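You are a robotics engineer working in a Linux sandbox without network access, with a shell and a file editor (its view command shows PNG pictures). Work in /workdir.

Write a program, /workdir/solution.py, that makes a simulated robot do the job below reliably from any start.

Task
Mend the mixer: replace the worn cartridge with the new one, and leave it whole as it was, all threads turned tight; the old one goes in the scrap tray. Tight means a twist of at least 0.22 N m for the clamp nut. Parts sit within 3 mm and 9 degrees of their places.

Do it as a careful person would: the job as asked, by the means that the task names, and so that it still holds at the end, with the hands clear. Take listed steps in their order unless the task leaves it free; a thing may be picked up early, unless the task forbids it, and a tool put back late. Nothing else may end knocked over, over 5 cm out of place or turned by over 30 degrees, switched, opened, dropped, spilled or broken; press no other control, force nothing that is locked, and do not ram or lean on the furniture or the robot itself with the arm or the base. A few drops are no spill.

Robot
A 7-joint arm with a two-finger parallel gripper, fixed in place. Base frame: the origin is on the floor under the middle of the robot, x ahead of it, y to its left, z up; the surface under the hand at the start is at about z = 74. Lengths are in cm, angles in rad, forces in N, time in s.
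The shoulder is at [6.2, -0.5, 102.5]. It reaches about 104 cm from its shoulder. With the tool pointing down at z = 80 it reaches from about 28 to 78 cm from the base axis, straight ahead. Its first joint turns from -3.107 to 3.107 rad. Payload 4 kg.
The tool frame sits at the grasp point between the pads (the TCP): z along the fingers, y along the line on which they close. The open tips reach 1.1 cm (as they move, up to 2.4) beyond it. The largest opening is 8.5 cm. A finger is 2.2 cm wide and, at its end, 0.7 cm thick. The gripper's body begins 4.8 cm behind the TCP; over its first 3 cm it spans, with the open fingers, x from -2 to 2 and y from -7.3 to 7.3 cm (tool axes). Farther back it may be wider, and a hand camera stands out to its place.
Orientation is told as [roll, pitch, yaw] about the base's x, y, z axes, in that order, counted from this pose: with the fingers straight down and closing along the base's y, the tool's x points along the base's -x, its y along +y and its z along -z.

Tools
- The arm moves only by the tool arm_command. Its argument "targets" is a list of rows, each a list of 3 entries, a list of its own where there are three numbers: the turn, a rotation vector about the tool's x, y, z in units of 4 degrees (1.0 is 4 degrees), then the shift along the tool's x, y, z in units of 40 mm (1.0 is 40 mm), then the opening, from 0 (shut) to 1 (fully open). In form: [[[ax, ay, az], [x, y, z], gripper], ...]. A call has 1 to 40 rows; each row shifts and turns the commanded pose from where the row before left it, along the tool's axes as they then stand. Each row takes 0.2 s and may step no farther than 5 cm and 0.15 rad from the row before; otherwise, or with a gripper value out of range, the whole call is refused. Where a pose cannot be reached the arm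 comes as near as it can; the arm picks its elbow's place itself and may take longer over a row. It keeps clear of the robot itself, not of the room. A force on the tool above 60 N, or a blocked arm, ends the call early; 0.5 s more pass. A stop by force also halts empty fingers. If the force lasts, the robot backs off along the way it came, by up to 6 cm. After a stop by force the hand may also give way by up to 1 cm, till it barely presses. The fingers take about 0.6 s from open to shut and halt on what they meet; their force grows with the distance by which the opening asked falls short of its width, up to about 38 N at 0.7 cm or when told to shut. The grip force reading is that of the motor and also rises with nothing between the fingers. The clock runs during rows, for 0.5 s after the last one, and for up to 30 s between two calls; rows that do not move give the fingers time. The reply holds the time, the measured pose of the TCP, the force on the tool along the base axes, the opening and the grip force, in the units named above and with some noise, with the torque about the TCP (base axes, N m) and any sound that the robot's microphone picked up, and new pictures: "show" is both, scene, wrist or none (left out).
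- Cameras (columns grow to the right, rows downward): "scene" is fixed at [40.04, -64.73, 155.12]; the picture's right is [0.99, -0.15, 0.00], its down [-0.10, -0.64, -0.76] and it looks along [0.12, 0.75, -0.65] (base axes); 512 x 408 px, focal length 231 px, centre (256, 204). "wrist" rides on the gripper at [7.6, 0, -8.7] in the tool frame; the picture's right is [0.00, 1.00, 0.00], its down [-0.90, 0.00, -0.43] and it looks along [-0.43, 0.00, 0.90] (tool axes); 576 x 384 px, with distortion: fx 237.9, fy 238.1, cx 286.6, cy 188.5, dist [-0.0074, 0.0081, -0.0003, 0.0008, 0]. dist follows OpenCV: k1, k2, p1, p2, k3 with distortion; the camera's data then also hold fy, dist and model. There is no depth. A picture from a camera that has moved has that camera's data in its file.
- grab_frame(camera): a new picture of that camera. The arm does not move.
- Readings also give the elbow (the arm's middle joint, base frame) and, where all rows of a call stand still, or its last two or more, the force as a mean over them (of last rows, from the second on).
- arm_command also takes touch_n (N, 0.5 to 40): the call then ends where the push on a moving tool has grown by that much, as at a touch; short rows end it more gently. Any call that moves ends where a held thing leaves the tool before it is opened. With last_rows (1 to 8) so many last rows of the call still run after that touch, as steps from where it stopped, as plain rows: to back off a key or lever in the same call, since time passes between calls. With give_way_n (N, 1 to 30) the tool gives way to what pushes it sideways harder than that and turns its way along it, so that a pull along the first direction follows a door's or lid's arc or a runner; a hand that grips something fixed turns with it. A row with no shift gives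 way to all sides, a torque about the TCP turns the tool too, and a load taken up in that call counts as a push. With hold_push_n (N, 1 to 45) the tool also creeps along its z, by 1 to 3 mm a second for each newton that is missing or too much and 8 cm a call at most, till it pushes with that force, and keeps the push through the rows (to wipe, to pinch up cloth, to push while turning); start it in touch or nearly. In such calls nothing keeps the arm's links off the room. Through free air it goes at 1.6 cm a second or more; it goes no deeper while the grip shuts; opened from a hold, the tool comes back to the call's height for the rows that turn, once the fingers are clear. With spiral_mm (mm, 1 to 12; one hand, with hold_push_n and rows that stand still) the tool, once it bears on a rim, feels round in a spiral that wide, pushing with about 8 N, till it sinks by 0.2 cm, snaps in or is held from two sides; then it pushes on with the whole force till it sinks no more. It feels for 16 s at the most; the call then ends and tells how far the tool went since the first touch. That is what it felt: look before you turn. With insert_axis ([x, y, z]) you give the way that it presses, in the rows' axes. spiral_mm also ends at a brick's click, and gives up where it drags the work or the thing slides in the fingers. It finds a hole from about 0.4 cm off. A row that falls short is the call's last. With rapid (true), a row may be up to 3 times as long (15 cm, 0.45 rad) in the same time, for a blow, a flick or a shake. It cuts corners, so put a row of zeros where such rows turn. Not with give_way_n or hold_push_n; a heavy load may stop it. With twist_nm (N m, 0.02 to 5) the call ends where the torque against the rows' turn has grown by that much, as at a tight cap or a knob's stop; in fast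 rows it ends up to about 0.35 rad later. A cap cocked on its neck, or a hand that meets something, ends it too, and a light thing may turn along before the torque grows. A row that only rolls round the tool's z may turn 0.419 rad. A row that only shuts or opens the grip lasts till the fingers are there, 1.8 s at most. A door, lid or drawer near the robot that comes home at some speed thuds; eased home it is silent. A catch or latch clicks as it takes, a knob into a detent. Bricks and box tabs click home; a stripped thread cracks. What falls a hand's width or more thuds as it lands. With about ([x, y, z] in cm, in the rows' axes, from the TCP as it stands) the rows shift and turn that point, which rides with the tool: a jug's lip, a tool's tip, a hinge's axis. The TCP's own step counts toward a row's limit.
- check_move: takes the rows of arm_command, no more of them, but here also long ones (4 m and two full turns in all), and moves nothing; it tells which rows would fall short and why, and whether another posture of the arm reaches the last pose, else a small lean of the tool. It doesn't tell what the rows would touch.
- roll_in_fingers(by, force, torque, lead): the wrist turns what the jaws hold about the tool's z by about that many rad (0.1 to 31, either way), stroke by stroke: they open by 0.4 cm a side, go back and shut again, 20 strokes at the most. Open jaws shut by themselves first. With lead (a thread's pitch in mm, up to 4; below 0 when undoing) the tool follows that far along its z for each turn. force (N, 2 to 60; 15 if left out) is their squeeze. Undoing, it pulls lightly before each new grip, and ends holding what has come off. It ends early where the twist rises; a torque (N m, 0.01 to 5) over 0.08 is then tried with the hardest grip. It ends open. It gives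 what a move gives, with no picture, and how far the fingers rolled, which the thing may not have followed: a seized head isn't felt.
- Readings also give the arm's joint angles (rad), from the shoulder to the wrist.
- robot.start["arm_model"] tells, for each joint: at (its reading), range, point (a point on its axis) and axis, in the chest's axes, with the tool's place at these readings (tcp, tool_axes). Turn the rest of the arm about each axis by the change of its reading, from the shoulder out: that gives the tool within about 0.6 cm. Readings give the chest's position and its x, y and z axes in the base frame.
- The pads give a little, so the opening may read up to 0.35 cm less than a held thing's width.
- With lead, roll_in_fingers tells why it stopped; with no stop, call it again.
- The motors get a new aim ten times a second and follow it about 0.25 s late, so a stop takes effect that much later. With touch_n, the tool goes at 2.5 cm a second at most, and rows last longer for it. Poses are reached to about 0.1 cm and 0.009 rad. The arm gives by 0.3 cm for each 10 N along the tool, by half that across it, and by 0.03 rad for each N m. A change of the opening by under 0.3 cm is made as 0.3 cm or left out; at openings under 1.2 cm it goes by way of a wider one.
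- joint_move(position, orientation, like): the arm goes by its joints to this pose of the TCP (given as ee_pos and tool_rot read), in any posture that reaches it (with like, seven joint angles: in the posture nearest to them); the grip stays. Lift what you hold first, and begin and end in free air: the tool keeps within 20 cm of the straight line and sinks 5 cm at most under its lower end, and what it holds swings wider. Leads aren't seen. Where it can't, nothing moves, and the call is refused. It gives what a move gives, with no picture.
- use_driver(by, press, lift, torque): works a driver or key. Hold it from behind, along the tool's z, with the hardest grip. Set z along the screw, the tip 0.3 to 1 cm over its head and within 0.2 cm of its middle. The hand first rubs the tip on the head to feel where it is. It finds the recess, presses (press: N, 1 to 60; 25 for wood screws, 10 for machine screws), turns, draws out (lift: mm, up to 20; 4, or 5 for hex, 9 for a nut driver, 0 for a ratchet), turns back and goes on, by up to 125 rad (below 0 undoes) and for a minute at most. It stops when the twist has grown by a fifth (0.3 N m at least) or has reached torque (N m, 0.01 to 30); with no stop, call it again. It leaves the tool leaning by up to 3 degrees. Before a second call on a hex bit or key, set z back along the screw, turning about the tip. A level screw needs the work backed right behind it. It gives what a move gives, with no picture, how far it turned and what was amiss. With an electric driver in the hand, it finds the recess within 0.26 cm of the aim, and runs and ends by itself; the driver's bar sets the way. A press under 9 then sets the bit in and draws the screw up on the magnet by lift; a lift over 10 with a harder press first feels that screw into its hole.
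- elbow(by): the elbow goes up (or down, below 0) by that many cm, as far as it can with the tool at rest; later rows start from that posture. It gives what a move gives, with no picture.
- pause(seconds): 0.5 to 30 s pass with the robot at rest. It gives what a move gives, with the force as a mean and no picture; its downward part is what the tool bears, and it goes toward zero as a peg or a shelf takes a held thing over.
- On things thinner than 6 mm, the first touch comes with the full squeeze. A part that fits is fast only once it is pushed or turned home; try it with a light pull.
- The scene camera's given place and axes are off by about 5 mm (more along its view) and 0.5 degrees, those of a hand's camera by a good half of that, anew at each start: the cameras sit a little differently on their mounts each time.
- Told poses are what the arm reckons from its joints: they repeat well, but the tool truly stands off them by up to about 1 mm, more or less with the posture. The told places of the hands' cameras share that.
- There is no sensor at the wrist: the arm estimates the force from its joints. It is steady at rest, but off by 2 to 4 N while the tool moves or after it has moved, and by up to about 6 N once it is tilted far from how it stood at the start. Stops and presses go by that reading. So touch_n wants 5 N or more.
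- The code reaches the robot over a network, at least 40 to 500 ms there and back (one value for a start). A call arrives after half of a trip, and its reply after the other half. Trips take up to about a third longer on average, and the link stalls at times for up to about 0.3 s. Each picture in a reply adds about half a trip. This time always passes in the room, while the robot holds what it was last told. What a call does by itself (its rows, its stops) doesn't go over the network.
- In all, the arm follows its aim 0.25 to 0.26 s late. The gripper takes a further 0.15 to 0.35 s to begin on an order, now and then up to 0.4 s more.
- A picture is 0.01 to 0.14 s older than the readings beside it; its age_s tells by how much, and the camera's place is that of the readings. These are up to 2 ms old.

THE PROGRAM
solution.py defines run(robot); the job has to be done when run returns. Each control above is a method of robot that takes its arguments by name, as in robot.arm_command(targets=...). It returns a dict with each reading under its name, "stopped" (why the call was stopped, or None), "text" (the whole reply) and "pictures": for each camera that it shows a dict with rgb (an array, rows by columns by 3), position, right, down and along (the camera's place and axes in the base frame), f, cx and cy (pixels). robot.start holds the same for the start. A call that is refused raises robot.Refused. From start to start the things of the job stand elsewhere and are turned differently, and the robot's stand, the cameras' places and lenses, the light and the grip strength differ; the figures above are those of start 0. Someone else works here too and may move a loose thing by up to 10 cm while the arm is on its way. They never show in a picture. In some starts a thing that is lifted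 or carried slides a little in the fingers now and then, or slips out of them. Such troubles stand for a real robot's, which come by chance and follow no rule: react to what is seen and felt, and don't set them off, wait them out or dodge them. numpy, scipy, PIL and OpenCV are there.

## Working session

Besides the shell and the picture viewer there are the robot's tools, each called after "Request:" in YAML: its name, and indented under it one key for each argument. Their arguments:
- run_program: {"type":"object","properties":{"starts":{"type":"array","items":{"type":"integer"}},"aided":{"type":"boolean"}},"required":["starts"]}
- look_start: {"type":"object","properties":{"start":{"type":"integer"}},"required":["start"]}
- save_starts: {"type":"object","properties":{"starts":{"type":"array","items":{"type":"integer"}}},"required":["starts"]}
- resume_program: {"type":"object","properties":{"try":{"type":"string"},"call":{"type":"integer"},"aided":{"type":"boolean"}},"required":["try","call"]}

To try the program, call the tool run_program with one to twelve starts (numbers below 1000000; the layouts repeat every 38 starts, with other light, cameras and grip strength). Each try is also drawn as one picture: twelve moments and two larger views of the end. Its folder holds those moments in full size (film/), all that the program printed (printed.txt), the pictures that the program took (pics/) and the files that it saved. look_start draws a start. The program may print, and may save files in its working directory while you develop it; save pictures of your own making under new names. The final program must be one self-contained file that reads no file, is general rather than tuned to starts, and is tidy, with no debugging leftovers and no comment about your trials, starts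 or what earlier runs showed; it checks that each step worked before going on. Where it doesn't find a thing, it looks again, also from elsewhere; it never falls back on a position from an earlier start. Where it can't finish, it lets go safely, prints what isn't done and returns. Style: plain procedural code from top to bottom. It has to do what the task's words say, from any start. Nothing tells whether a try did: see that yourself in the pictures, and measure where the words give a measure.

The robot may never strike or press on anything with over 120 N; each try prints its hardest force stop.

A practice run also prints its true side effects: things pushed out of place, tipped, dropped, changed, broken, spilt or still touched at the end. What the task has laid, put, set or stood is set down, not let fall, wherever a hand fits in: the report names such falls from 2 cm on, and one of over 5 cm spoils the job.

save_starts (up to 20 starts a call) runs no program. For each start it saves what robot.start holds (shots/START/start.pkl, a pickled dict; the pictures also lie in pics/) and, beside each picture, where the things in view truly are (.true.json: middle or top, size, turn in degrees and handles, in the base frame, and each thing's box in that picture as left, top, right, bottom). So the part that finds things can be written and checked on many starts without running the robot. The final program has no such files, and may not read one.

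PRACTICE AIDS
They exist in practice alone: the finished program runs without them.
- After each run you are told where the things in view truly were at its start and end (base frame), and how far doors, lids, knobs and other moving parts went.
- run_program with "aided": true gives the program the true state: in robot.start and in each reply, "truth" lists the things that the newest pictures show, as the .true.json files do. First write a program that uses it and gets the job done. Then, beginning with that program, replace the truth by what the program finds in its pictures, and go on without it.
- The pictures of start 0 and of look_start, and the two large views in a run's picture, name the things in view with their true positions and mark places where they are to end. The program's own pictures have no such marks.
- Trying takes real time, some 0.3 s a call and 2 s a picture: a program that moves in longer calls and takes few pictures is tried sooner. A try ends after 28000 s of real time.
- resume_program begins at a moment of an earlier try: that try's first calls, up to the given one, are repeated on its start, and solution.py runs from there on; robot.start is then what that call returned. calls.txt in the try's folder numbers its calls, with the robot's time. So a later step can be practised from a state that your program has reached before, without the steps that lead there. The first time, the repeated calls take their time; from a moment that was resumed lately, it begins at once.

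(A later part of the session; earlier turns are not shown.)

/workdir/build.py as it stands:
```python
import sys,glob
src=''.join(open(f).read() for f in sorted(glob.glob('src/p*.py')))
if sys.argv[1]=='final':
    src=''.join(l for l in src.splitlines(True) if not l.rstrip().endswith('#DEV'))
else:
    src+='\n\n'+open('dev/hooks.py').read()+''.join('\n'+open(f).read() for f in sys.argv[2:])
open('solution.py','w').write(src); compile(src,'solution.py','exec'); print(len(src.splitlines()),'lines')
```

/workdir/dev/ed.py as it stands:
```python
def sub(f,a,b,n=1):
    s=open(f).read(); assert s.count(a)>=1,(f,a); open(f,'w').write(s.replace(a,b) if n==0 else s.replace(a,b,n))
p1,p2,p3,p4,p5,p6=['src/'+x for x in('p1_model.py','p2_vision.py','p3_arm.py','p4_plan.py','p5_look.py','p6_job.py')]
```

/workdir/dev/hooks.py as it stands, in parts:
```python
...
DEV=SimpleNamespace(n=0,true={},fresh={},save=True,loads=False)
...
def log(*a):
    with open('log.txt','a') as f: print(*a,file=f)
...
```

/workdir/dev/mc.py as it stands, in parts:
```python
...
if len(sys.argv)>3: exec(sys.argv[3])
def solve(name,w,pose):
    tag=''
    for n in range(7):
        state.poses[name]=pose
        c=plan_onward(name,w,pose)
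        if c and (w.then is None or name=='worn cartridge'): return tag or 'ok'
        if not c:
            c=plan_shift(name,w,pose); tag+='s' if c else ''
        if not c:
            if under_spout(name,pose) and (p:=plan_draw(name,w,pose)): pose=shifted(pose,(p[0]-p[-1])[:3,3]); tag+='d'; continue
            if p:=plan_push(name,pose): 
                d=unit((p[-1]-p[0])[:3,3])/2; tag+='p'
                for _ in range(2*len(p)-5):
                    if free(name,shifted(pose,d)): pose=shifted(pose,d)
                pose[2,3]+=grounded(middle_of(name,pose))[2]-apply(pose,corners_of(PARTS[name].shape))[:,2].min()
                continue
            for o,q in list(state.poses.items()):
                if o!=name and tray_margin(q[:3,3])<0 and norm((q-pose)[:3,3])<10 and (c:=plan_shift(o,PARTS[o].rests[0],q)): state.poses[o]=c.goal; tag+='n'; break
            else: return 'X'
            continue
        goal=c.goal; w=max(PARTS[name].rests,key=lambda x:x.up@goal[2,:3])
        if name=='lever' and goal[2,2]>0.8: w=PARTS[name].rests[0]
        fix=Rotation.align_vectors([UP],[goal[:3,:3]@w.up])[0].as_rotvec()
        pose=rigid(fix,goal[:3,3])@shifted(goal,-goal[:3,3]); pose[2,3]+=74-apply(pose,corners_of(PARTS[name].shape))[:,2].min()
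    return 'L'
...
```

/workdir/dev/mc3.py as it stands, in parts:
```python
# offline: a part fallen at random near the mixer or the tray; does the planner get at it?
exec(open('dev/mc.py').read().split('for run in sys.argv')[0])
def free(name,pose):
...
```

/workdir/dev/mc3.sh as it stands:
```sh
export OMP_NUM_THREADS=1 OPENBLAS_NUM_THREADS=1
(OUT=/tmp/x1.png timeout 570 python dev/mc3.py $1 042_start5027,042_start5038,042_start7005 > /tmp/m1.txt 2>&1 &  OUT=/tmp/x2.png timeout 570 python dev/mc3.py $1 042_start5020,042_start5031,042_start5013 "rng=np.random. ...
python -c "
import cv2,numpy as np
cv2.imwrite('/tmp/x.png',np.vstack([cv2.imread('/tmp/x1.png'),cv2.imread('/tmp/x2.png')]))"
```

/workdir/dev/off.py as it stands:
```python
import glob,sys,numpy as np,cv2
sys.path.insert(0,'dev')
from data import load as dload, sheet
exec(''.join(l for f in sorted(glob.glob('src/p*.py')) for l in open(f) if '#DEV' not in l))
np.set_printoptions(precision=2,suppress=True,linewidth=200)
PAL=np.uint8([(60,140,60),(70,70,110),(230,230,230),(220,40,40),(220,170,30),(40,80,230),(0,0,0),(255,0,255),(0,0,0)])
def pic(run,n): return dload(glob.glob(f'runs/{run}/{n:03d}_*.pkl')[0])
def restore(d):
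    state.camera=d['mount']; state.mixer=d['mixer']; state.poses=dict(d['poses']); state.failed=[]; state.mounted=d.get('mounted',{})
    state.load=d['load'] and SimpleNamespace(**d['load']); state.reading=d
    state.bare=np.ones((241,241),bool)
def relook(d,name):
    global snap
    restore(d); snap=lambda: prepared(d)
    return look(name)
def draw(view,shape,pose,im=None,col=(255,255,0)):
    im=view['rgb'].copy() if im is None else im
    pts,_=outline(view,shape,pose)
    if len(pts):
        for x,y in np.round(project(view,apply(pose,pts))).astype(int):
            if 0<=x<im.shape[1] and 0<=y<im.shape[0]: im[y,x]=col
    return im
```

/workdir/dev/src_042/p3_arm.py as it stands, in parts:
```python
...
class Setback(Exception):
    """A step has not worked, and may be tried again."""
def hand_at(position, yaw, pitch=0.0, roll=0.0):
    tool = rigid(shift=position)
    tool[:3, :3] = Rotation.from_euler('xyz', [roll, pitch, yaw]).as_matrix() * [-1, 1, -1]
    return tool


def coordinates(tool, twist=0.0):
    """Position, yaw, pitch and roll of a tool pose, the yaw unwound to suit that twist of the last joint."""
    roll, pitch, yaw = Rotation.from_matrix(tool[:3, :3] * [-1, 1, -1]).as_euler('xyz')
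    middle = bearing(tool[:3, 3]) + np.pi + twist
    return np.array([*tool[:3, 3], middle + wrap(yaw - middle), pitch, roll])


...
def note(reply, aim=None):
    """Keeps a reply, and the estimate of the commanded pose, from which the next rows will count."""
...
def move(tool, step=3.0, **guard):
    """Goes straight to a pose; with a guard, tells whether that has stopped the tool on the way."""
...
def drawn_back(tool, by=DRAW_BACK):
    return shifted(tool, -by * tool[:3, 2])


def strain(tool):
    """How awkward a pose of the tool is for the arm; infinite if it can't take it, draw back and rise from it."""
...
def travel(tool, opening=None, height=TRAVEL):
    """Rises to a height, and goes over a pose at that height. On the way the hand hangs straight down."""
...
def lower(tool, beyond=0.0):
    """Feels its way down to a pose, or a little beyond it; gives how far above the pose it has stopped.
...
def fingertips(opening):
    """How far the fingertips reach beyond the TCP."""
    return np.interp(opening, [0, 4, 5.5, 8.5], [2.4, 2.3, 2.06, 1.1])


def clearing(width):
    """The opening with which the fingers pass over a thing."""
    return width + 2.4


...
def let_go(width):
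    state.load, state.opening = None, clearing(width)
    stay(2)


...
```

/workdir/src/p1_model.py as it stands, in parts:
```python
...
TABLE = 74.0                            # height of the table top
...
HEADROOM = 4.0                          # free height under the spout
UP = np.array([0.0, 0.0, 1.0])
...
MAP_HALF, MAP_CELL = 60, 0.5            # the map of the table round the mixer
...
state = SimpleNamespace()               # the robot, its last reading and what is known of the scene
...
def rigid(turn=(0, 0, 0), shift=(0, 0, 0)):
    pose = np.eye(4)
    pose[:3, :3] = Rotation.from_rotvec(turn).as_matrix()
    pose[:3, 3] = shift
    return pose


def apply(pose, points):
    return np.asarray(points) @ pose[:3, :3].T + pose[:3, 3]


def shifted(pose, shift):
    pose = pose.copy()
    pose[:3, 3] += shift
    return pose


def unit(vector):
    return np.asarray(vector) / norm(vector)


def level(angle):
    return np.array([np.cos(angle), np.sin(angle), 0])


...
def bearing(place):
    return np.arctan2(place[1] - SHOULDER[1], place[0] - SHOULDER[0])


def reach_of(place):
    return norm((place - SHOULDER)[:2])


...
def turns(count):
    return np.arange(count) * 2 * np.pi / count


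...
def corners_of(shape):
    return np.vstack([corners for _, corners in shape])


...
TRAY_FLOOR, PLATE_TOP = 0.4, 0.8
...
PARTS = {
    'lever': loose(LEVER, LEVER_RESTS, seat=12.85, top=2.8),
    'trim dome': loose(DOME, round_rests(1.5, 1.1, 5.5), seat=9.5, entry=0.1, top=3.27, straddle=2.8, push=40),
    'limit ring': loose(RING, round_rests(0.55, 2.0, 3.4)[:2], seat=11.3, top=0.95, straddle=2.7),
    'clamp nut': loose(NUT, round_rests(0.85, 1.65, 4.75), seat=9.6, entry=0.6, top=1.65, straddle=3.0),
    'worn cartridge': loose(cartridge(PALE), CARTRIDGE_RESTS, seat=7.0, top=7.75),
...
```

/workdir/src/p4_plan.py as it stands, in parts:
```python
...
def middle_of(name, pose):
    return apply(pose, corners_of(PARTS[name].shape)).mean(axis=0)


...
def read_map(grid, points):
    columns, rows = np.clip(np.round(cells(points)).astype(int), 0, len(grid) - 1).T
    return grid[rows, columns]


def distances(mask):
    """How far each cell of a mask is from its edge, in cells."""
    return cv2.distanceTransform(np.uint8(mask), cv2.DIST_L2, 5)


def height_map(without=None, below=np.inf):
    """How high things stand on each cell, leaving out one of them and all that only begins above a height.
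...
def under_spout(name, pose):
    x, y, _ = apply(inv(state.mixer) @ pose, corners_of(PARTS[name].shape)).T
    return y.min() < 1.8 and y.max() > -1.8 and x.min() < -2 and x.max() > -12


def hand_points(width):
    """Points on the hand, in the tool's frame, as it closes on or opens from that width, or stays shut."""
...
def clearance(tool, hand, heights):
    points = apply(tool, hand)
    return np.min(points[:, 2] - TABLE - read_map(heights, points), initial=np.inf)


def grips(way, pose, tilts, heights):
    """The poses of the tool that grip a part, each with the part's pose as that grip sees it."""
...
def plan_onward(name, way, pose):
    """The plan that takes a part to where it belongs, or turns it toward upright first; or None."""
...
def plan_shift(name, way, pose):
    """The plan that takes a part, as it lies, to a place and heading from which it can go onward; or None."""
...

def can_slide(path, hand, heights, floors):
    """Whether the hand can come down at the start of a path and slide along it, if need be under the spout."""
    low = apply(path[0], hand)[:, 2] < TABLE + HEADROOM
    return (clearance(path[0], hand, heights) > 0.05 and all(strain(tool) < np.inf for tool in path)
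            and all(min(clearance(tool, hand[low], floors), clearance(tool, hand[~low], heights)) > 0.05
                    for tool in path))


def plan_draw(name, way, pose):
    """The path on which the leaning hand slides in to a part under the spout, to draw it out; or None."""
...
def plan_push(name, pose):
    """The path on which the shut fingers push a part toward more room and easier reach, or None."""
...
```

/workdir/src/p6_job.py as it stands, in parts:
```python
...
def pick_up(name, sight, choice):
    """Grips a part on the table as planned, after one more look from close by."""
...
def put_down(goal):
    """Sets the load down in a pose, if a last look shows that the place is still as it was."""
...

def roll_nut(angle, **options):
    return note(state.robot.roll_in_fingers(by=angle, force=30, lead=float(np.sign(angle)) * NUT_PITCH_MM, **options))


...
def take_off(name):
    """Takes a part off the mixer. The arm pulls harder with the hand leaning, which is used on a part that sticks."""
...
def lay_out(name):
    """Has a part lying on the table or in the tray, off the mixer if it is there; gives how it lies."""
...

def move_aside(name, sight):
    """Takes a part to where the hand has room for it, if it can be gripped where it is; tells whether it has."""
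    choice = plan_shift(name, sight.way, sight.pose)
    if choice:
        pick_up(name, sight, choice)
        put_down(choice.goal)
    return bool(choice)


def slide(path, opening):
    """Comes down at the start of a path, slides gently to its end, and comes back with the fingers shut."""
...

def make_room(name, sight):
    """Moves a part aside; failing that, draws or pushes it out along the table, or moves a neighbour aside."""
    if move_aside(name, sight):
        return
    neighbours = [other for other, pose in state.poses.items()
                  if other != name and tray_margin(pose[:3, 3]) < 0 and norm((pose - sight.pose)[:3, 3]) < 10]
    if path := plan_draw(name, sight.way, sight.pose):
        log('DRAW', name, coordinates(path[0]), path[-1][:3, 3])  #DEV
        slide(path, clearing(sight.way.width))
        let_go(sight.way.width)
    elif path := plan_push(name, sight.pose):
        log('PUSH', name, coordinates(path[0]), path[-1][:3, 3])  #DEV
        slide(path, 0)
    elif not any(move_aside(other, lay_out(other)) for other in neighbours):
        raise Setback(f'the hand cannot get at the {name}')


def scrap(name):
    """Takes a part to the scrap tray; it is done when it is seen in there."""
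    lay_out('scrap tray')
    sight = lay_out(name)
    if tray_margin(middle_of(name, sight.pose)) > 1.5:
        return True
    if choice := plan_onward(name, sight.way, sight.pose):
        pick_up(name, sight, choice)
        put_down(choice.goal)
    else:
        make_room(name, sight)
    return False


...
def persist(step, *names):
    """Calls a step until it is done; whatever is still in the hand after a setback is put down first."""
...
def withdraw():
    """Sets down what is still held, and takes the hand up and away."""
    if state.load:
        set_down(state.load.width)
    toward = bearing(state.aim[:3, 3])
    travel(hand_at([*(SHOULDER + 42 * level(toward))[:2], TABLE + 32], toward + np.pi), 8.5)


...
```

View /tmp/x.png

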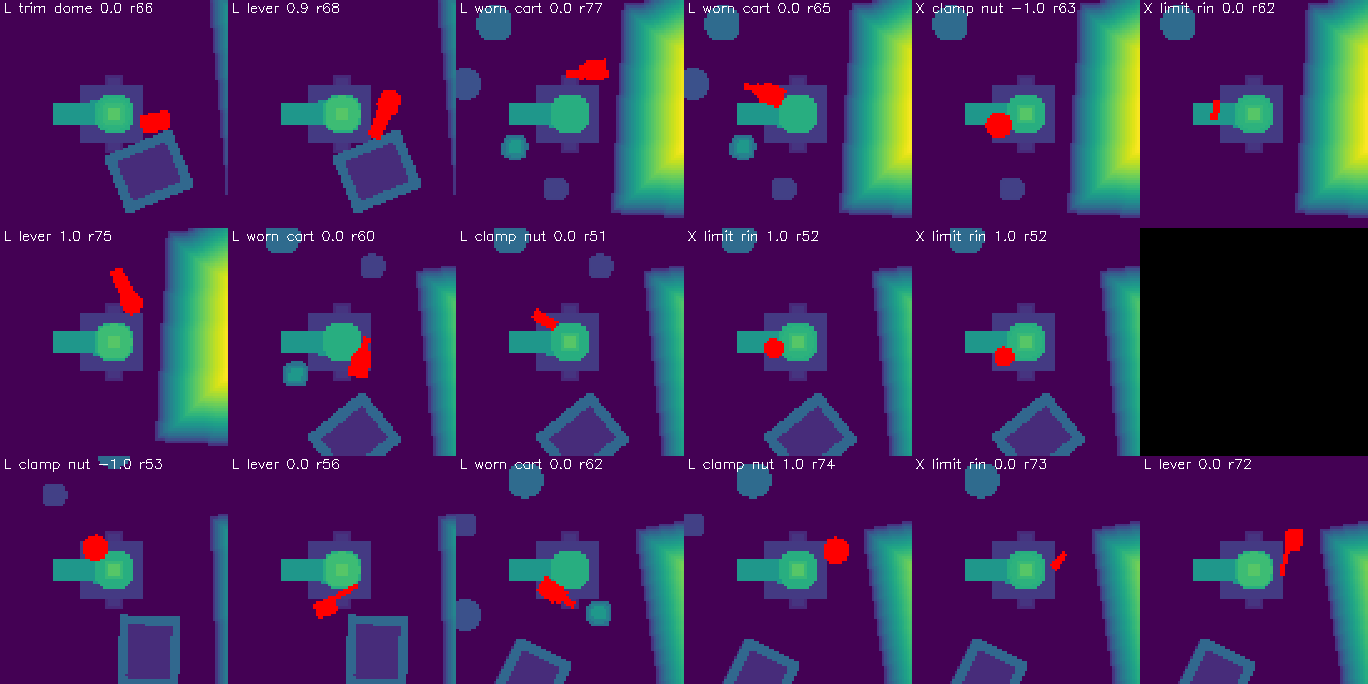

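```bash
cd /workdir && python - <<'E'
exec(open('dev/ed.py').read())
s=open(p4).read()
i=s.index('def can_slide')
s=s[:i]+'''def draws(name, way, pose):
    """Paths on which the leaning hand slides in to a part under the spout, to draw it out."""
    tilts = np.radians([24, -24, 35, -35, 45, -45, 55, -55])
    tools = [tool for tool, _ in grips(way, pose, tilts, height_map(name, HEADROOM))]
    for length, tool in product((4, 6, 8), sorted(tools, key=strain)):
        out = -unit(tool[:3, 2] * [1, 1, 0])
        if under_spout(name, pose) and not under_spout(name, shifted(pose, 0.8 * length * out)):
            yield [shifted(tool, along * out) for along in range(length, -1, -1)]


def pushes(name, pose):
    """Paths on which the shut fingers push a part; those toward more room and easier reach come first."""
    points = apply(pose, corners_of(PARTS[name].shape))
    middle, room = points.mean(axis=0), distances(TABLE + height_map(name) < points[:, 2].min() + 0.3) * MAP_CELL
    ways = sorted(map(level, turns(12)),
                  key=lambda way: max(reach_of(middle + 5 * way), 64) - read_map(room, points + 5 * way).mean())
    for way, length, over, tilt in product(ways[:8], (7, 4), (0.5, PLATE_TOP + 0.5), (0, 0.35, -0.35, 0.8, -0.8)):
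        x, y, _ = middle - (max((middle - points) @ way) + 2) * way
        for yaw in turns(12):
            tool = drawn_back(hand_at([x, y, TABLE + over + abs(tilt) / 2], yaw, tilt), fingertips(0))
            yield [shifted(tool, along * way) for along in range(length + 1)]


def first_clear(name, paths, width):
    """The first path on which the hand can come down beside a part and slide along, even under the spout; or None."""
    hand, everything, heights, floors = hand_points(width), height_map(), height_map(name), height_map(name, HEADROOM)
    for path in paths:
        low = apply(path[0], hand)[:, 2] < TABLE + HEADROOM
        if clearance(path[0], hand, everything) > 0.05 and all(
                strain(tool) < np.inf and clearance(tool, hand[low], floors) > 0.05
                and clearance(tool, hand[~low], heights) > 0.05 for tool in path):
            return path
    return None


'''
open(p4,'w').write(s)
sub(p6,'plan_draw(name, sight.way, sight.pose)','first_clear(name, draws(name, sight.way, sight.pose), sight.way.width)')
sub(p6,'plan_push(name, sight.pose)','first_clear(name, pushes(name, sight.pose), 0)')
sub(p6,'slide(path,','sweep(path,',0)
s=open('dev/mc.py').read()
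s=s.replace("def solve(","plan_draw=lambda n,w,p:first_clear(n,draws(n,w,p),w.width); plan_push=lambda n,p:first_clear(n,pushes(n,p),0)\ndef solve(")
open('dev/mc.py','w').write(s)
E
time bash dev/mc3.sh 5; cat /tmp/m1.txt /tmp/m2.txt | grep "^042"; export OMP_NUM_THREADS=1; (python dev/mc.py 8 042_start5027,042_start5038,042_start7005,042_start7001,042_start7008 > /tmp/m1.txt & python dev/mc.py 8 042_start5020,042_start5031,042_start5013,042_start7011,042_start6003 > /tmp/m2.txt; wait; cat /tmp/m1.txt /tmp/m2.txt)
```

```text
[(('clamp nut', 'L'), 1), (('clamp nut', 'X'), 1), (('clamp nut', 'ok'), 13), (('lever', 'L'), 2), (('lever', 'ok'), 13), (('limit ring', 'X'), 3), (('limit ring', 'ok'), 12), (('new cartridge', 'ok'), 15), (('trim dome', 'X'), 1), (('trim dome', 'ok'), 14), (('worn cartridge', 'L'), 3), (('worn cartridge', 'ok'), 12)]
[(('clamp nut', 'L'), 2), (('clamp nut', 'X'), 1), (('clamp nut', 'ok'), 12), (('lever', 'L'), 2), (('lever', 'ok'), 13), (('limit ring', 'X'), 1), (('limit ring', 'ok'), 14), (('new cartridge', 'ok'), 15), (('trim dome', 'L'), 1), (('trim dome', 'ok'), 14), (('worn cartridge', 'L'), 1), (('worn cartridge', 'ok'), 14)]
19
042_start5027 X trim dome [1. 0. 0.] [ 8.3 -1.5] axis [ 0.22 -0.97] 66 spout False tray -3.7 0s
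042_start5027 L lever [0.45 0.   0.89] [9.3 2. ] axis [-0.17 -0.42] 68 spout False tray -6.6 2s
042_start5038 L worn cartridge [1. 0. 0.] [5.3 8.7] axis [-0.99 -0.15] 79 spout False tray -33.6 2s
042_start5038 L worn cartridge [1. 0. 0.] [-5.   3.7] axis [-0.94  0.33] 67 spout True tray -28.6 2s
042_start5038 X clamp nut [-0. -0. -1.] [-5.4 -2.2] axis [-0.  0.] 63 spout True tray -22.7 1s
042_start5038 X limit ring [1. 0. 0.] [-7.6  0.8] axis [ 0.98 -0.18] 61 spout True tray -25.7 0s
042_start5038 L lever [0. 0. 1.] [3.6 7.7] axis [ 0. -0.] 75 spout False tray -32.5 1s
042_start7005 L worn cartridge [1. 0. 0.] [ 3.5 -5. ] axis [0.24 0.97] 60 spout False tray -5.3 1s
042_start7005 L clamp nut [1. 0. 0.] [-5.   4.4] axis [-0.5  -0.87] 52 spout False tray -17.9 2s
042_start7005 X limit ring [0. 0. 1.] [-4.8 -1.3] axis [ 0. -0.] 52 spout True tray -13.4 0s
042_start7005 X limit ring [0. 0. 1.] [-4.4 -2.9] axis [ 0. -0.] 52 spout True tray -11.9 1s
042_start5020 L clamp nut [-0. -0. -1.] [-3.8  4.4] axis [0. 0.] 53 spout False tray -14.2 2s
042_start5020 L lever [0.13 0.99 0.  ] [ 0.1 -4.7] axis [-0.35  0.93] 54 spout False tray -5.2 1s
042_start5013 L worn cartridge [1. 0. 0.] [-4.2 -3.8] axis [ 0.83 -0.56] 61 spout True tray -12.3 2s
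042_start5013 X clamp nut [1. 0. 0.] [ 9.4 -5. ] axis [ 0.14 -0.99] 76 spout False tray -17.3 1s
042_start5013 L clamp nut [0. 0. 1.] [7.6 3.9] axis [-0. -0.] 74 spout False tray -24.5 1s
042_start5013 X limit ring [1. 0. 0.] [6.7 1.8] axis [ 0.78 -0.63] 72 spout False tray -22.1 0s
042_start5013 L trim dome [1. 0. 0.] [ 9.8 -6.3] axis [-0.96 -0.27] 78 spout False tray -16.4 1s
042_start5013 L lever [ 0.13 -0.99  0.  ] [6.2 2.1] axis [-1.    0.09] 76 spout False tray -22.2 1s
042_start5027 {'scrap tr': [7, -11], 'new cart': [-17, -13], 'lever': [-15, -30], 'trim dom': [-12, 21], 'limit ri': [-18, 9], 'clamp nu': [0, 18]}
042_start5038 {'scrap tr': [-2, -30], 'new cart': [-11, -7], 'lever': [-21, -30], 'trim dom': [-15, 18], 'limit ri': [-3, -15], 'clamp nu': [-21, 6]}
042_start7005 {'scrap tr': [2, -19], 'new cart': [-9, -6], 'lever': [-15, 30], 'trim dom': [0, 24], 'limit ri': [-12, 15], 'clamp nu': [-15, -30]}
042_start7001 {'scrap tr': [-2, -30], 'new cart': [5, -14], 'lever': [-15, 30], 'trim dom': [0, 24], 'limit ri': [-12, 15], 'clamp nu': [-12, -15]}
042_start7008 {'scrap tr': [-2, -30], 'new cart': [-14, -6], 'lever': [-18, 27], 'trim dom': [-21, 12], 'limit ri': [-9, 18], 'clamp nu': [-6, -15]}
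Counter({'ok': 188, 's': 9, 'p': 2, 'd': 1})
042_start5020 {'scrap tr': [7, -16], 'new cart': [-8, -25], 'lever': [-15, 30], 'trim dom': [0, 24], 'limit ri': [-12, 15], 'clamp nu': [-12, -12]}
042_start5031 {'scrap tr': [-12, -15], 'new cart': [3, -23], 'lever': [-15, 30], 'trim dom': [-9, 18], 'limit ri': [-18, 9], 'clamp nu': [0, 15]}
042_start5013 {'scrap tr': [-8, -22], 'new cart': [6, -9], 'lever': [-15, 30], 'trim dom': [-9, 18], 'limit ri': [-21, 9], 'clamp nu': [-21, -9]}
042_start7011 {'scrap tr': [-2, -30], 'new cart': [0, -12], 'lever': [-15, 30], 'trim dom': [-9, 18], 'limit ri': [-12, -15], 'clamp nu': [-18, 9]}
042_start6003 {'scrap tr': [-2, -30], 'new cart': [5, -14], 'lever': [-15, 30], 'trim dom': [-9, 18], 'limit ri': [-12, -15], 'clamp nu': [-18, 9]}
Counter({'ok': 185, 's': 13, 'd': 2})
real	1m9.202s
user	2m12.853s
sys	0m0.896s
```

```bash
cd /workdir && cat dev/x_near.py dev/x_under.py dev/x_drop.py; sed -n 125,140p runs/042_start5027/calls.txt
```

```text
# experiment: parts fall out just over the mixer, and the fingers shut again
_command=command
def command(steps, aim, **options):
    if not hasattr(DEV,'rng'):
        DEV.rng=np.random.default_rng(int(abs(state.robot.start['ee_pos'][1])*100)+3); DEV.drops=set()
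    load=state.load
    if load and len(steps)>4 and norm((state.aim-state.mixer)[:2,3])<1 and norm((aim-state.aim)[:2,3])<0.3:
        rise=aim[2,3]-state.aim[2,3]; key=load.name,rise>0
        low=min(aim[2,3],state.aim[2,3])<(seat_of(load.name)@inv(load.held))[2,3]+1.5
        if low and abs(rise)>3 and key not in DEV.drops:
            DEV.drops.add(key)
            if DEV.rng.random()<0.6:
                h=DEV.rng.uniform(0.2,2.0); more=DEV.rng.uniform(0.8,2.5) if rise>0 else -DEV.rng.uniform(0,0.3)
                first=h if rise>0 else -DEV.rng.uniform(0.3,1.3)
                o=min(load.width+1.2,8.5)/8.5
                rows=[[[0,0,0],[0,0,-first/16],0]]*4+[[[0,0,0],[0,0,0],o]]*2+[[[0,0,0],[0,0,-more/16],o]]*4+[[[0,0,0],[0,0,0],0]]*2
                note(state.robot.arm_command(targets=rows))
                log('DROP',load.name,'up' if rise>0 else 'down',round(first,1),round(more,1),'w',state.reading['width'])
                print('test drop',load.name,'up' if rise>0 else 'down','w',state.reading['width'])
                load.width=max(load.width,state.reading['width']/0.6,0.1)
                w=PARTS[load.name].rests[0].width
                global set_down
                _sd=set_down
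                set_down=lambda width:_sd(w)
                try: return _command([np.eye(4)],state.aim)
                finally: set_down=_sd
    return _command(steps, aim, **options)
# experiment: parts are slid under the spout by the robot itself, and then have to be got out again
def tuck(name,rng):
    sight=find(name); way=sight.way
    for _ in range(200):
        place=apply(state.mixer,[rng.uniform(-12,-8),rng.uniform(-2.5,2.5),0])
        inside=resting(PARTS[name].shape,UP,place,[rng.uniform(0,6.28)])[0]
        P=apply(inv(state.mixer)@inside,corners_of(PARTS[name].shape))
        if P[:,0].max()>-6.3: continue
        path=plan_draw(name,way,inside)
        if not path: continue
        outside=shifted(inside,(path[-1]-path[0])[:3,3])
        if apply(inv(state.mixer)@outside,corners_of(PARTS[name].shape))[:,0].max()>-6.3: continue
        c=plan(name,way,sight.pose,[(0,outside)])
        if c: break
    else: return log('NO TUCK',name)
    pick_up(name,sight,c); put_down(c.goal)
    travel(path[-1],clearing(way.width)); lower(path[-1]); state.opening=0; stay(2)
    move(path[0],step=0.3,touch_n=15); let_go(way.width); move(path[-1],step=0.3,touch_n=15)
    state.poses.pop(name); log('TUCKED',name,apply(inv(state.mixer),place))
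def free_it(name):
    sight=lay_out(name); log('AT',apply(inv(state.mixer),sight.pose[:3,3]),under_spout(name,sight.pose))
    if plan_onward(name,sight.way,sight.pose) and not under_spout(name,sight.pose):
        log('FREE',name); move_aside(name,sight); return True
    make_room(name,sight); return False
def run(robot):
    state.robot, state.camera, state.opening, state.load, state.poses = robot, np.eye(4), 8.5, None, {}
    state.mounted = dict.fromkeys(['lever', 'trim dome', 'limit ring', 'clamp nut', 'worn cartridge'], 0)
    state.handled, state.stuck, state.failed = set(state.mounted), {'lever','trim dome'}, []
    note(robot.start); rng=np.random.default_rng(int(abs(robot.start['ee_pos'][1])*100))
    for step,name in [(find_mixer,''),(lay_out,'scrap tray'),(lay_out,'new cartridge'),(lay_out,'lever'),(lay_out,'trim dome'),(measure_opened_mixer,''),(lay_out,'limit ring')]:
        persist(step,name)
    for name in ('limit ring','trim dome','lever')*2:
        try: tuck(name,rng)
        except Setback as s: log('TUCK SETBACK',s)
        print(name,persist(free_it,name))
    withdraw()
# experiment: let each part fall from the hand, then stand it up again
def stand(name):
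    sight=lay_out(name)
    t=DEV.fresh.get(TN.get(name,name))
    log('STATE',name,sight.way.up,t and t['tilt'])
    if sight.way.then is None: return True
    shift_part(name,sight,plan(name,sight,on_table(name,sight.way.then)))
    return False
def run(robot):
    state.robot, state.camera, state.opening, state.load, state.poses = robot, np.eye(4), 8.5, None, {}
    state.mounted=set(); state.handled=set(); note(robot.start)
    rng=np.random.default_rng(int(abs(robot.start['ee_pos'][1])*100))
    find_mixer(0); lay_out('scrap tray'); lay_out('new cartridge')
    out=[]
    for name in ('lever','trim dome','limit ring','clamp nut','worn cartridge'):
        if name=='limit ring': measure_opened_mixer(0)
        try:
            take_off(name)
            cost,goal=best_goal(on_table(name,UP),state.load.held,hand_points(state.load.width),height_map())
            tool=goal@inv(state.load.held); travel(tool)
            c=coordinates(state.aim)
            move(hand_at(c[:3]-rng.uniform(0,9)*UP,c[3],rng.uniform(0.1,0.5),rng.uniform(-0.2,0.2)))
            let_go(state.load.width); note(robot.pause(seconds=3))
        except Setback as e: log('SETBACK',e)
        log('DROPPED',name)
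        ok=False
        for k in range(6):
            try:
                if state.load: park()
                if stand(name): ok=True; break
            except Setback as e:
                log('SETBACK',e)
                if 'not in sight' in str(e): break
        out.append((name,ok,k))
    print(out)
125 344.4 s arm_command
126 346.4 s arm_command
127 347.8 s arm_command
128 347.9 s grab_frame
129 350.8 s arm_command
130 350.8 s grab_frame
131 354.7 s arm_command
132 354.8 s grab_frame
133 357.7 s arm_command
134 357.7 s grab_frame
135 361.2 s arm_command
136 365.6 s arm_command
137 367.4 s arm_command
138 371.7 s arm_command
139 373.3 s arm_command
140 376.9 s pause
```

```bash
cd /workdir && python - <<'E'
exec(open('dev/ed.py').read())
s=open(p6).read()
i=s.index('def move_aside'); j=s.index('def sweep')
s=s[:i]+s[j:]
i=s.index('def make_room'); j=s.index('def scrap(')
s=s[:i]+'''def make_room(name, sight):
    """Takes a part to where the hand has room for it; failing that, draws or pushes it out along the table."""
    way, pose = sight.way, sight.pose
    if choice := plan_shift(name, way, pose):
        log('SHIFT', name, choice.width)  #DEV
        pick_up(name, sight, choice)
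        put_down(choice.goal)
    elif path := first_clear(name, draws(name, way, pose), way.width):
        log('DRAW', name, coordinates(path[0]), path[-1][:3, 3])  #DEV
        sweep(path, clearing(way.width))
        let_go(way.width)
    elif path := first_clear(name, pushes(name, pose), 0):
        log('PUSH', name, coordinates(path[0]), path[-1][:3, 3])  #DEV
        sweep(path, 0)
    else:
        raise Setback(f'the hand cannot get at the {name}')


'''+s[j:]
# sweep and make_room belong with the handling
i=s.index('def sweep'); j=s.index('def scrap('); block=s[i:j]; s=s[:i]+s[j:]
k=s.index('def roll_nut'); s=s[:k]+block+s[k:]
open(p6,'w').write(s)
E
cat > dev/x_wedge.py <<'E'
# experiment: parts are dropped close round the mixer, and then have to be got out again
def strew(name,rng):
    if name in state.mounted: take_off(name)
    else:
        sight=lay_out(name); c=plan_shift(name,sight.way,sight.pose)
        if not c: raise Setback('no grip for strewing')
        pick_up(name,sight,c)
    load=state.load; heights=height_map(); pts=np.vstack([hand_points(load.width),apply(load.held,corners_of(PARTS[name].shape))])
    while 1:
        at=apply(state.mixer,rng.uniform(5.5,8.5)*level(rng.uniform(-2.5,2.5)))
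        tool=hand_at(at+3*UP,bearing(at)+np.pi+rng.uniform(-1.5,1.5),rng.uniform(0,0.34)+0.5*('cart' in name or rng.random()<.4))
        tool=shifted(tool,(at-middle_of(name,tool@load.held))*[1,1,0])
        tool=shifted(tool,(1.2-clearance(tool,pts,heights))*UP)
        if strain(tool)<np.inf and tool[2,3]<TABLE+13: break
    travel(tool); lower(tool); let_go(load.width); note(state.robot.pause(seconds=3)); move(drawn_back(state.aim),step=0.5,touch_n=12)
    state.poses[name]=rigid(shift=at); log('STREWN',name,apply(inv(state.mixer),at))
def free_it(name):
    sight=lay_out(name); log('AT',name,apply(inv(state.mixer),middle_of(name,sight.pose)),sight.way.up,under_spout(name,sight.pose))
    c=plan_onward(name,sight.way,sight.pose)
    if c and (sight.way.then is None or name=='worn cartridge'):
        log('FREE',name); return True
    if c: pick_up(name,sight,c); put_down(c.goal)
    else: make_room(name,sight)
    return False
def run(robot):
    state.robot, state.camera, state.opening, state.load, state.poses, state.sag = robot, np.eye(4), 8.5, None, {}, 0.0
    state.mounted = dict.fromkeys(['lever', 'trim dome', 'limit ring', 'clamp nut', 'worn cartridge'], 0)
    state.handled, state.stuck, state.failed = set(state.mounted), set(), []
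    note(robot.start); rng=np.random.default_rng(int(abs(robot.start['ee_pos'][1])*100))
    for step in [(find_mixer,),(gauge_height,),(lay_out,'scrap tray'),(lay_out,'new cartridge')]: persist(*step)
    out=[]
    for name in ('lever','trim dome','limit ring','clamp nut','worn cartridge','new cartridge'):
        ok=True
        for k in range(2):
            if ok:
                try: strew(name,rng)
                except Setback as s: log('STREW SETBACK',s)
                ok=persist(free_it,name); out.append((name,ok))
        if ok: persist(lambda: make_room(name,lay_out(name)) or True)
    print(out); withdraw()
E
python build.py dev dev/x_wedge.py
```

```text
1343 lines
```

Request:
run_program:
  starts: [7003,5038,7001,6003,5013,7010]
  aided: true

```text
start 7003: the program ran to its end; ended at 4893 s after 2050 calls; force stops 0; side effects: mx scrap was pushed out of place; picture: runs/043_start7003/film.png
truly, at the start (base frame, cm): new cartridge middle [46.0, 1.2, 77.9], turned -50.0 degrees; mixer lever middle [59.7, 14.0, 88.6], turned -90.0 degrees; trim dome middle [62.5, 14.0, 85.2], turned -90.0 degrees; scrap tray top [69.4, 2.8, 74.4], turned 111.0 degrees
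truly, at the end (base frame, cm): new cartridge middle [50.8, 1.9, 77.9], turned -90.0 degrees; limit ring middle [53.5, -10.0, 74.5], turned 16.0 degrees; mixer lever middle [67.3, 8.6, 76.5], turned 20.0 degrees; clamp nut middle [53.6, 29.0, 74.9], turned -40.0 degrees; trim dome middle [57.6, 36.7, 76.8], turned -150.0 degrees; worn cartridge middle [69.0, 34.0, 75.7], turned -60.0 degrees; scrap tray top [71.6, -2.2, 74.4], turned 123.0 degrees; scrap tray middle [71.6, -2.2, 75.5], turned 123.0 degrees
Setback: the lever has slipped.
Setback: the lever has slipped.
Setback: the hand cannot get at the lever.
Setback: the hand cannot get at the lever.
Setback: the hand cannot get at the lever.
Setback: the hand cannot get at the lever.
Setback: the hand cannot get at the lever.
Setback: the hand cannot get at the lever.
Setback: the hand cannot get at the lever.
Setback: the hand cannot get at the lever.
Setback: the hand cannot get at the lever.
Setback: the hand cannot get at the lever.
Setback: the trim dome is no longer where it was.
Setback: the trim dome has slipped.
Setback: the trim dome is not in sight.
Setback: the trim dome is not in sight.
Setback: the trim dome is not in sight.
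Setback: the arm does not get to its aim.
Setback: the trim dome is not in sight.
Setback: the worn cartridge has slipped.
Setback: the fingers have missed the new cartridge.
[('lever', True), ('lever', False), ('trim dome', True), ('trim dome', False), ('limit ring', True), ('limit ring', True), ('clamp nut', True), ('clamp nut', True), ('worn cartridge', True), ('worn cartridge', True), ('new cartridge', True), ('new cartridge', True)]

start 5038: the program ran to its end; ended at 3270 s after 1546 calls; force stops 0; side effects: none; picture: runs/043_start5038/film.png
truly, at the start (base frame, cm): new cartridge middle [61.4, 12.4, 77.9], turned 102.0 degrees; mixer lever middle [69.7, 19.0, 88.6], turned -90.0 degrees; trim dome middle [72.5, 19.0, 85.2], turned -90.0 degrees; scrap tray top [70.5, -11.0, 74.4], turned -90.0 degrees
truly, at the end (base frame, cm): mixer lever middle [48.8, -5.0, 75.8], turned -91.0 degrees; clamp nut middle [57.5, 31.0, 74.9], turned 53.0 degrees; trim dome middle [47.2, 22.1, 76.8], turned 90.0 degrees; worn cartridge middle [65.7, 4.2, 75.9], turned -90.0 degrees; scrap tray top [70.5, -11.0, 74.4], turned -90.0 degrees
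Setback: the lever has slipped.
Setback: the fingers have missed the trim dome.
Setback: the fingers have missed the trim dome.
Setback: the trim dome has slipped.
Setback: the trim dome is not in sight.
Setback: the hand cannot get at the limit ring.
Setback: the hand cannot get at the limit ring.
Setback: the hand cannot get at the limit ring.
Setback: the hand cannot get at the limit ring.
Setback: the hand cannot get at the limit ring.
Setback: the hand cannot get at the limit ring.
Setback: the hand cannot get at the limit ring.
Setback: the hand cannot get at the limit ring.
Setback: the hand cannot get at the limit ring.
Setback: the new cartridge is not in sight.
Setback: the new cartridge is not in sight.
Setback: the new cartridge is not in sight.
Setback: the new cartridge is not in sight.
Setback: the new cartridge is not in sight.
Setback: the new cartridge is not in sight.
Setback: the new cartridge is not in sight.
Setback: the new cartridge is not in sight.
Setback: the new cartridge is not in sight.
Setback: the new cartridge is not in sight.
[('lever', True), ('lever', True), ('trim dome', True), ('trim dome', True), ('limit ring', False), ('clamp nut', True), ('clamp nut', True), ('worn cartridge', True), ('worn cartridge', True), ('new cartridge', False)]

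start 7001: the program ran to its end; ended at 1825 s after 774 calls; force stops 0; side effects: none; picture: runs/043_start7001/film.png
truly, at the start (base frame, cm): new cartridge middle [67.9, -10.4, 77.9], turned 145.0 degrees; mixer lever middle [59.7, 4.0, 88.6], turned -90.0 degrees; trim dome middle [62.5, 4.0, 85.2], turned -90.0 degrees; scrap tray top [60.5, -26.0, 74.4], turned -90.0 degrees
truly, at the end (base frame, cm): 
Setback: the lever has slipped.
Setback: the worn cartridge has slipped.
[('lever', True), ('lever', True), ('trim dome', True), ('trim dome', True), ('limit ring', True), ('limit ring', True), ('clamp nut', True), ('clamp nut', True), ('worn cartridge', True), ('worn cartridge', True), ('new cartridge', True), ('new cartridge', True)]

start 6003: the program ran to its end; ended at 1435 s after 608 calls; force stops 0; side effects: none; picture: runs/043_start6003/film.png
truly, at the start (base frame, cm): new cartridge middle [72.2, -10.2, 77.9], turned 9.0 degrees; mixer lever middle [64.7, 4.0, 88.6], turned -90.0 degrees; trim dome middle [67.5, 4.0, 85.2], turned -90.0 degrees; scrap tray top [65.5, -26.0, 74.4], turned -90.0 degrees
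truly, at the end (base frame, cm): new cartridge middle [52.6, -8.1, 77.9], turned -90.0 degrees; limit ring middle [76.2, 4.1, 74.5], turned -41.0 degrees; mixer lever middle [47.9, 30.2, 75.8], turned 151.0 degrees; clamp nut middle [52.5, 15.9, 74.9], turned 9.0 degrees; trim dome middle [61.5, 27.9, 75.7], turned 90.0 degrees; worn cartridge middle [70.8, 20.9, 75.9], turned 120.0 degrees; scrap tray top [65.5, -26.0, 74.4], turned -90.0 degrees; scrap tray middle [65.5, -26.0, 75.5], turned -90.0 degrees
Setback: the trim dome has slipped.
Setback: the hand cannot get at the limit ring.
Setback: the hand cannot get at the limit ring.
Setback: the hand cannot get at the limit ring.
Setback: the hand cannot get at the limit ring.
Setback: the hand cannot get at the limit ring.
Setback: the hand cannot get at the limit ring.
Setback: the hand cannot get at the limit ring.
Setback: the hand cannot get at the limit ring.
Setback: the hand cannot get at the limit ring.
Setback: the hand cannot get at the limit ring.
[('lever', True), ('lever', True), ('trim dome', True), ('trim dome', True), ('limit ring', True), ('limit ring', False), ('clamp nut', True), ('clamp nut', True), ('worn cartridge', True), ('worn cartridge', True), ('new cartridge', True), ('new cartridge', True)]

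start 5013: the program ran to its end; ended at 1218 s after 633 calls; force stops 0; side effects: mx worn was dropped, not set down; picture: runs/043_start5013/film.png
truly, at the start (base frame, cm): new cartridge middle [78.4, -9.8, 77.9], turned -162.0 degrees; mixer lever middle [69.7, -1.0, 88.6], turned -90.0 degrees; trim dome middle [72.5, -1.0, 85.2], turned -90.0 degrees; scrap tray top [64.7, -23.5, 74.4], turned 154.0 degrees
truly, at the end (base frame, cm): new cartridge middle [69.9, -13.1, 77.9], turned -89.0 degrees; limit ring middle [84.0, -5.1, 74.5], turned -19.0 degrees; mixer lever middle [77.6, -4.0, 75.8], turned -70.0 degrees; clamp nut middle [54.5, 7.9, 74.9], turned -94.0 degrees; trim dome middle [60.5, 20.0, 75.7], turned -37.0 degrees; worn cartridge middle [52.8, -10.9, 77.9], turned -49.0 degrees; scrap tray top [64.7, -23.5, 74.4], turned 154.0 degrees; scrap tray middle [64.7, -23.5, 75.5], turned 154.0 degrees
Setback: the hand cannot get at the lever.
Setback: the hand cannot get at the lever.
Setback: the hand cannot get at the lever.
Setback: the hand cannot get at the lever.
Setback: the hand cannot get at the lever.
Setback: the hand cannot get at the lever.
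Setback: the hand cannot get at the lever.
Setback: the hand cannot get at the lever.
Setback: the hand cannot get at the lever.
Setback: the hand cannot get at the lever.
Setback: the hand cannot get at the limit ring.
Setback: the hand cannot get at the limit ring.
Setback: the hand cannot get at the limit ring.
Setback: the hand cannot get at the limit ring.
Setback: the hand cannot get at the limit ring.
Setback: the hand cannot get at the limit ring.
Setback: the hand cannot get at the limit ring.
Setback: the hand cannot get at the limit ring.
Setback: the hand cannot get at the limit ring.
Setback: the hand cannot get at the limit ring.
Setback: the arm does not get to its aim.
Setback: the arm does not get to its aim.
Setback: the arm does not get to its aim.
Setback: the arm does not get to its aim.
Setback: the arm does not get to its aim.
Setback: the arm does not get to its aim.
Setback: the arm does not get to its aim.
Setback: the arm does not get to its aim.
Setback: the arm does not get to its aim.
Setback: the arm does not get to its aim.
Setback: the arm does not get to its aim.
Setback: the arm does not get to its aim.
Setback: the arm does not get to its aim.
Setback: the arm does not get to its aim.
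Setback: the arm does not get to its aim.
Setback: the arm does not get to its aim.
Setback: the arm does not get to its aim.
Setback: something lies where the worn cartridge was to go.
Setback: something lies where the worn cartridge was to go.
Setback: the arm does not get to its aim.
Setback: the arm does not get to its aim.
Setback: the arm does not get to its aim.
Setback: the arm does not get to its aim.
Setback: the arm does not get to its aim.
Setback: the arm does not get to its aim.
Setback: the arm does not get to its aim.
[('lever', False), ('trim dome', True), ('trim dome', True), ('limit ring', True), ('limit ring', False), ('clamp nut', False), ('worn cartridge', False), ('new cartridge', False)]

start 7010: the program ran to its end; ended at 2625 s after 1226 calls; force stops 0; side effects: none; picture: runs/043_start7010/film.png
truly, at the start (base frame, cm): new cartridge middle [64.5, -8.6, 77.9], turned 52.0 degrees; mixer lever middle [59.7, 4.0, 88.6], turned -90.0 degrees; trim dome middle [62.5, 4.0, 85.2], turned -90.0 degrees; scrap tray top [60.5, -26.0, 74.4], turned -90.0 degrees
truly, at the end (base frame, cm): new cartridge middle [50.3, -11.1, 77.9], turned 90.0 degrees; limit ring middle [69.8, 7.5, 74.5], turned -125.0 degrees; mixer lever middle [38.8, 28.0, 75.8], turned -93.0 degrees; clamp nut middle [69.7, -0.3, 76.0], turned -125.0 degrees; trim dome middle [68.0, -6.0, 76.7], turned 39.0 degrees; worn cartridge middle [66.5, 2.2, 76.9], turned 159.0 degrees; scrap tray top [60.5, -26.0, 74.4], turned -90.0 degrees; scrap tray middle [60.5, -26.0, 75.5], turned -90.0 degrees
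Setback: the hand cannot get at the trim dome.
Setback: the hand cannot get at the trim dome.
Setback: the hand cannot get at the trim dome.
Setback: the hand cannot get at the trim dome.
Setback: the hand cannot get at the trim dome.
Setback: the hand cannot get at the trim dome.
Setback: the hand cannot get at the trim dome.
Setback: the hand cannot get at the trim dome.
Setback: the hand cannot get at the trim dome.
Setback: the hand cannot get at the trim dome.
Setback: the hand cannot get at the limit ring.
Setback: the hand cannot get at the limit ring.
Setback: the hand cannot get at the limit ring.
Setback: the hand cannot get at the limit ring.
Setback: the hand cannot get at the limit ring.
Setback: the hand cannot get at the limit ring.
Setback: the hand cannot get at the limit ring.
Setback: the hand cannot get at the limit ring.
Setback: the hand cannot get at the limit ring.
Setback: the hand cannot get at the limit ring.
Setback: the hand cannot get at the clamp nut.
Setback: the hand cannot get at the clamp nut.
Setback: the hand cannot get at the clamp nut.
Setback: the hand cannot get at the clamp nut.
Setback: the hand cannot get at the clamp nut.
Setback: the hand cannot get at the clamp nut.
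Setback: the hand cannot get at the clamp nut.
Setback: the hand cannot get at the clamp nut.
Setback: the hand cannot get at the clamp nut.
Setback: the hand cannot get at the clamp nut.
Setback: the hand cannot get at the worn cartridge.
Setback: the hand cannot get at the worn cartridge.
Setback: the hand cannot get at the worn cartridge.
Setback: the hand cannot get at the worn cartridge.
Setback: the hand cannot get at the worn cartridge.
Setback: the hand cannot get at the worn cartridge.
Setback: the hand cannot get at the worn cartridge.
Setback: the hand cannot get at the worn cartridge.
Setback: the hand cannot get at the worn cartridge.
Setback: the hand cannot get at the worn cartridge.
[('lever', True), ('lever', True), ('trim dome', False), ('limit ring', False), ('clamp nut', False), ('worn cartridge', True), ('worn cartridge', False), ('new cartridge', True), ('new cartridge', True)]
```

```bash
cd /workdir && for s in 7003 5038 7001 6003 5013 7010; do echo "=== $s"; grep -E "^(AT|STREW|PUSH|DRAW|SHIFT|FREE|SETBACK)" runs/043_start$s/log.txt | cut -c1-120 | awk '{k=$0; if ($1=="AT") {hold=$0; next} if (k!=prev) {if (hold) print hold; print "    " $0} hold=""; prev=k}' ; done | cut -c1-110 > /tmp/w.txt; wc /tmp/w.txt; grep -v "^AT" /tmp/w.txt | awk '{printf "%s:%s:%s ", $1, $2, $NF} /FREE|===/{print ""}' | cut -c1-600
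```

```text
  310  2255 12466 /tmp/w.txt
===:7003:7003 
STREWN:lever:] SHIFT:lever:4.0 SETBACK:the:slipped FREE:lever:lever 
STREWN:lever:] SETBACK:the:lever STREWN:trim:] SHIFT:trim:5.5 FREE:trim:dome 
STREWN:trim:] SETBACK:the:was SETBACK:the:slipped PUSH:trim:76.57] SETBACK:the:sight SETBACK:the:aim SETBACK:the:sight STREWN:limit:] FREE:limit:ring 
STREWN:limit:] FREE:limit:ring 
SHIFT:limit:3.4 STREWN:clamp:] FREE:clamp:nut 
STREWN:clamp:] SHIFT:clamp:4.75 FREE:clamp:nut 
SHIFT:clamp:4.75 STREWN:worn:] FREE:worn:cartridge 
STREWN:worn:] FREE:worn:cartridge 
SHIFT:worn:3.5 SETBACK:the:slipped SHIFT:worn:1.24 STREW:SETBACK:slipped FREE:new:cartridge 
STREW:SETBACK:slipped FREE:new:cartridge 
SHIFT:new:1.0 SETBACK:the:cartridge SHIFT:new:1.0 ===:5038:5038 
STREWN:lever:] SHIFT:lever:4.0 FREE:lever:lever 
STREWN:lever:] PUSH:lever:76.57] PUSH:lever:76.57] PUSH:lever:77.37] PUSH:lever:76.57] PUSH:lever:76.57] SHIFT:lever:2.45 SETBACK:the:slipped FREE:lever:lever 
SHIFT:lever:4.0 STREWN:trim:] SHIFT:trim:5.5 SETBACK:the:dome SETBACK:the:slipped FREE:trim:dome 
STREWN:trim:] SETBACK:the:sight FREE:trim:dome 
SHIFT:trim:5.5 STREWN:limit:] PUSH:limit:76.57] SETBACK:the:ring STREWN:clamp:] FREE:clamp:nut 
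STREWN:clamp:] FREE:clamp:nut 
SHIFT:clamp:4.75 STREW:SETBACK:off FREE:worn:cartridge 
STREWN:worn:] FREE:worn:cartridge 
SHIFT:worn:3.5 STREWN:new:] SETBACK:the:sight ===:7001:7001 
STREWN:lever:] PUSH:lever:76.9] SHIFT:lever:4.0 SETBACK:the:slipped SHIFT:lever:4.0 FREE:lever:lever 
STREW:SETBACK:slipped SHIFT:lever:4.0 FREE:lever:lever 
SHIFT:lever:4.0 STREWN:trim:] FREE:trim:dome 
STREWN:trim:] SHIFT:trim:5.5 FREE:trim:dome 
SHIFT:trim:5.5 STREWN:limit:] FREE:limit:ring 
STREW:SETBACK:ring FREE:limit:ring 
SHIFT:limit:3.4 STREWN:clamp:] FREE:clamp:nut 
STREWN:clamp:] SHIFT:clamp:4.75 FREE:clamp:nut 
SHIFT:clamp:4.75 STREWN:worn:] FREE:worn:cartridge 
STREW:SETBACK:slipped PUSH:worn:77.37] FREE:worn:cartridge 
SHIFT:worn:3.5 SETBACK:the:slipped SHIFT:worn:1.24 STREW:SETBACK:slipped FREE:new:cartridge 
STREWN:new:] FREE:new:cartridge 
SHIFT:new:1.0 ===:6003:6003 
STREWN:lever:] SHIFT:lever:4.0 FREE:lever:lever 
STREWN:lever:] PUSH:lever:76.93] FREE:lever:lever 
SHIFT:lever:4.0 STREWN:trim:] SETBACK:the:slipped FREE:trim:dome 
STREWN:trim:] FREE:trim:dome 
SHIFT:trim:5.5 STREWN:limit:] FREE:limit:ring 
STREWN:limit:] SETBACK:the:ring STREW:SETBACK:slipped FREE:clamp:nut 
STREWN:clamp:] SHIFT:clamp:4.75 FREE:clamp:nut 
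SHIFT:clamp:4.75 STREWN:worn:] FREE:worn:cartridge 
STREWN:worn:] SHIFT:worn:1.24 FREE:worn:cartridge 
SHIFT:worn:3.5 STREWN:new:] FREE:new:cartridge 
STREWN:new:] FREE:new:cartridge 
SHIFT:new:1.0 ===:5013:5013 
STREWN:lever:] SETBACK:the:lever STREWN:trim:] SHIFT:trim:5.5 FREE:trim:dome 
STREW:SETBACK:dome FREE:trim:dome 
SHIFT:trim:5.5 STREWN:limit:] FREE:limit:ring 
STREWN:limit:] SETBACK:the:ring STREWN:clamp:] SHIFT:clamp:4.75 SETBACK:the:aim STREW:SETBACK:off SETBACK:the:aim STREW:SETBACK:aim SETBACK:something:go SHIFT:new:1.0 SETBACK:the:aim SHIFT:new:1.0 SETBACK:the:aim SHIFT:new:1.0 SETBACK:the:aim SHIFT:new:1.0 ===:7010:7010 
STREWN:lever:] SHIFT:lever:4.0 FREE:lever:lever 
STREWN:lever:] PUSH:lever:76.93] PUSH:lever:76.93] SHIFT:lever:2.45 FREE:lever:lever 
SHIFT:lever:4.0 STREWN:trim:] SETBACK:the:dome STREWN:limit:] SETBACK:the:ring STREWN:clamp:] SETBACK:the:nut STREW:SETBACK:slipped SHIFT:worn:1.24 FREE:worn:cartridge 
STREWN:worn:] SETBACK:the:cartridge STREW:SETBACK:slipped FREE:new:cartridge 
STREWN:new:] FREE:new:cartridge 
SHIFT:new:1.0 
```

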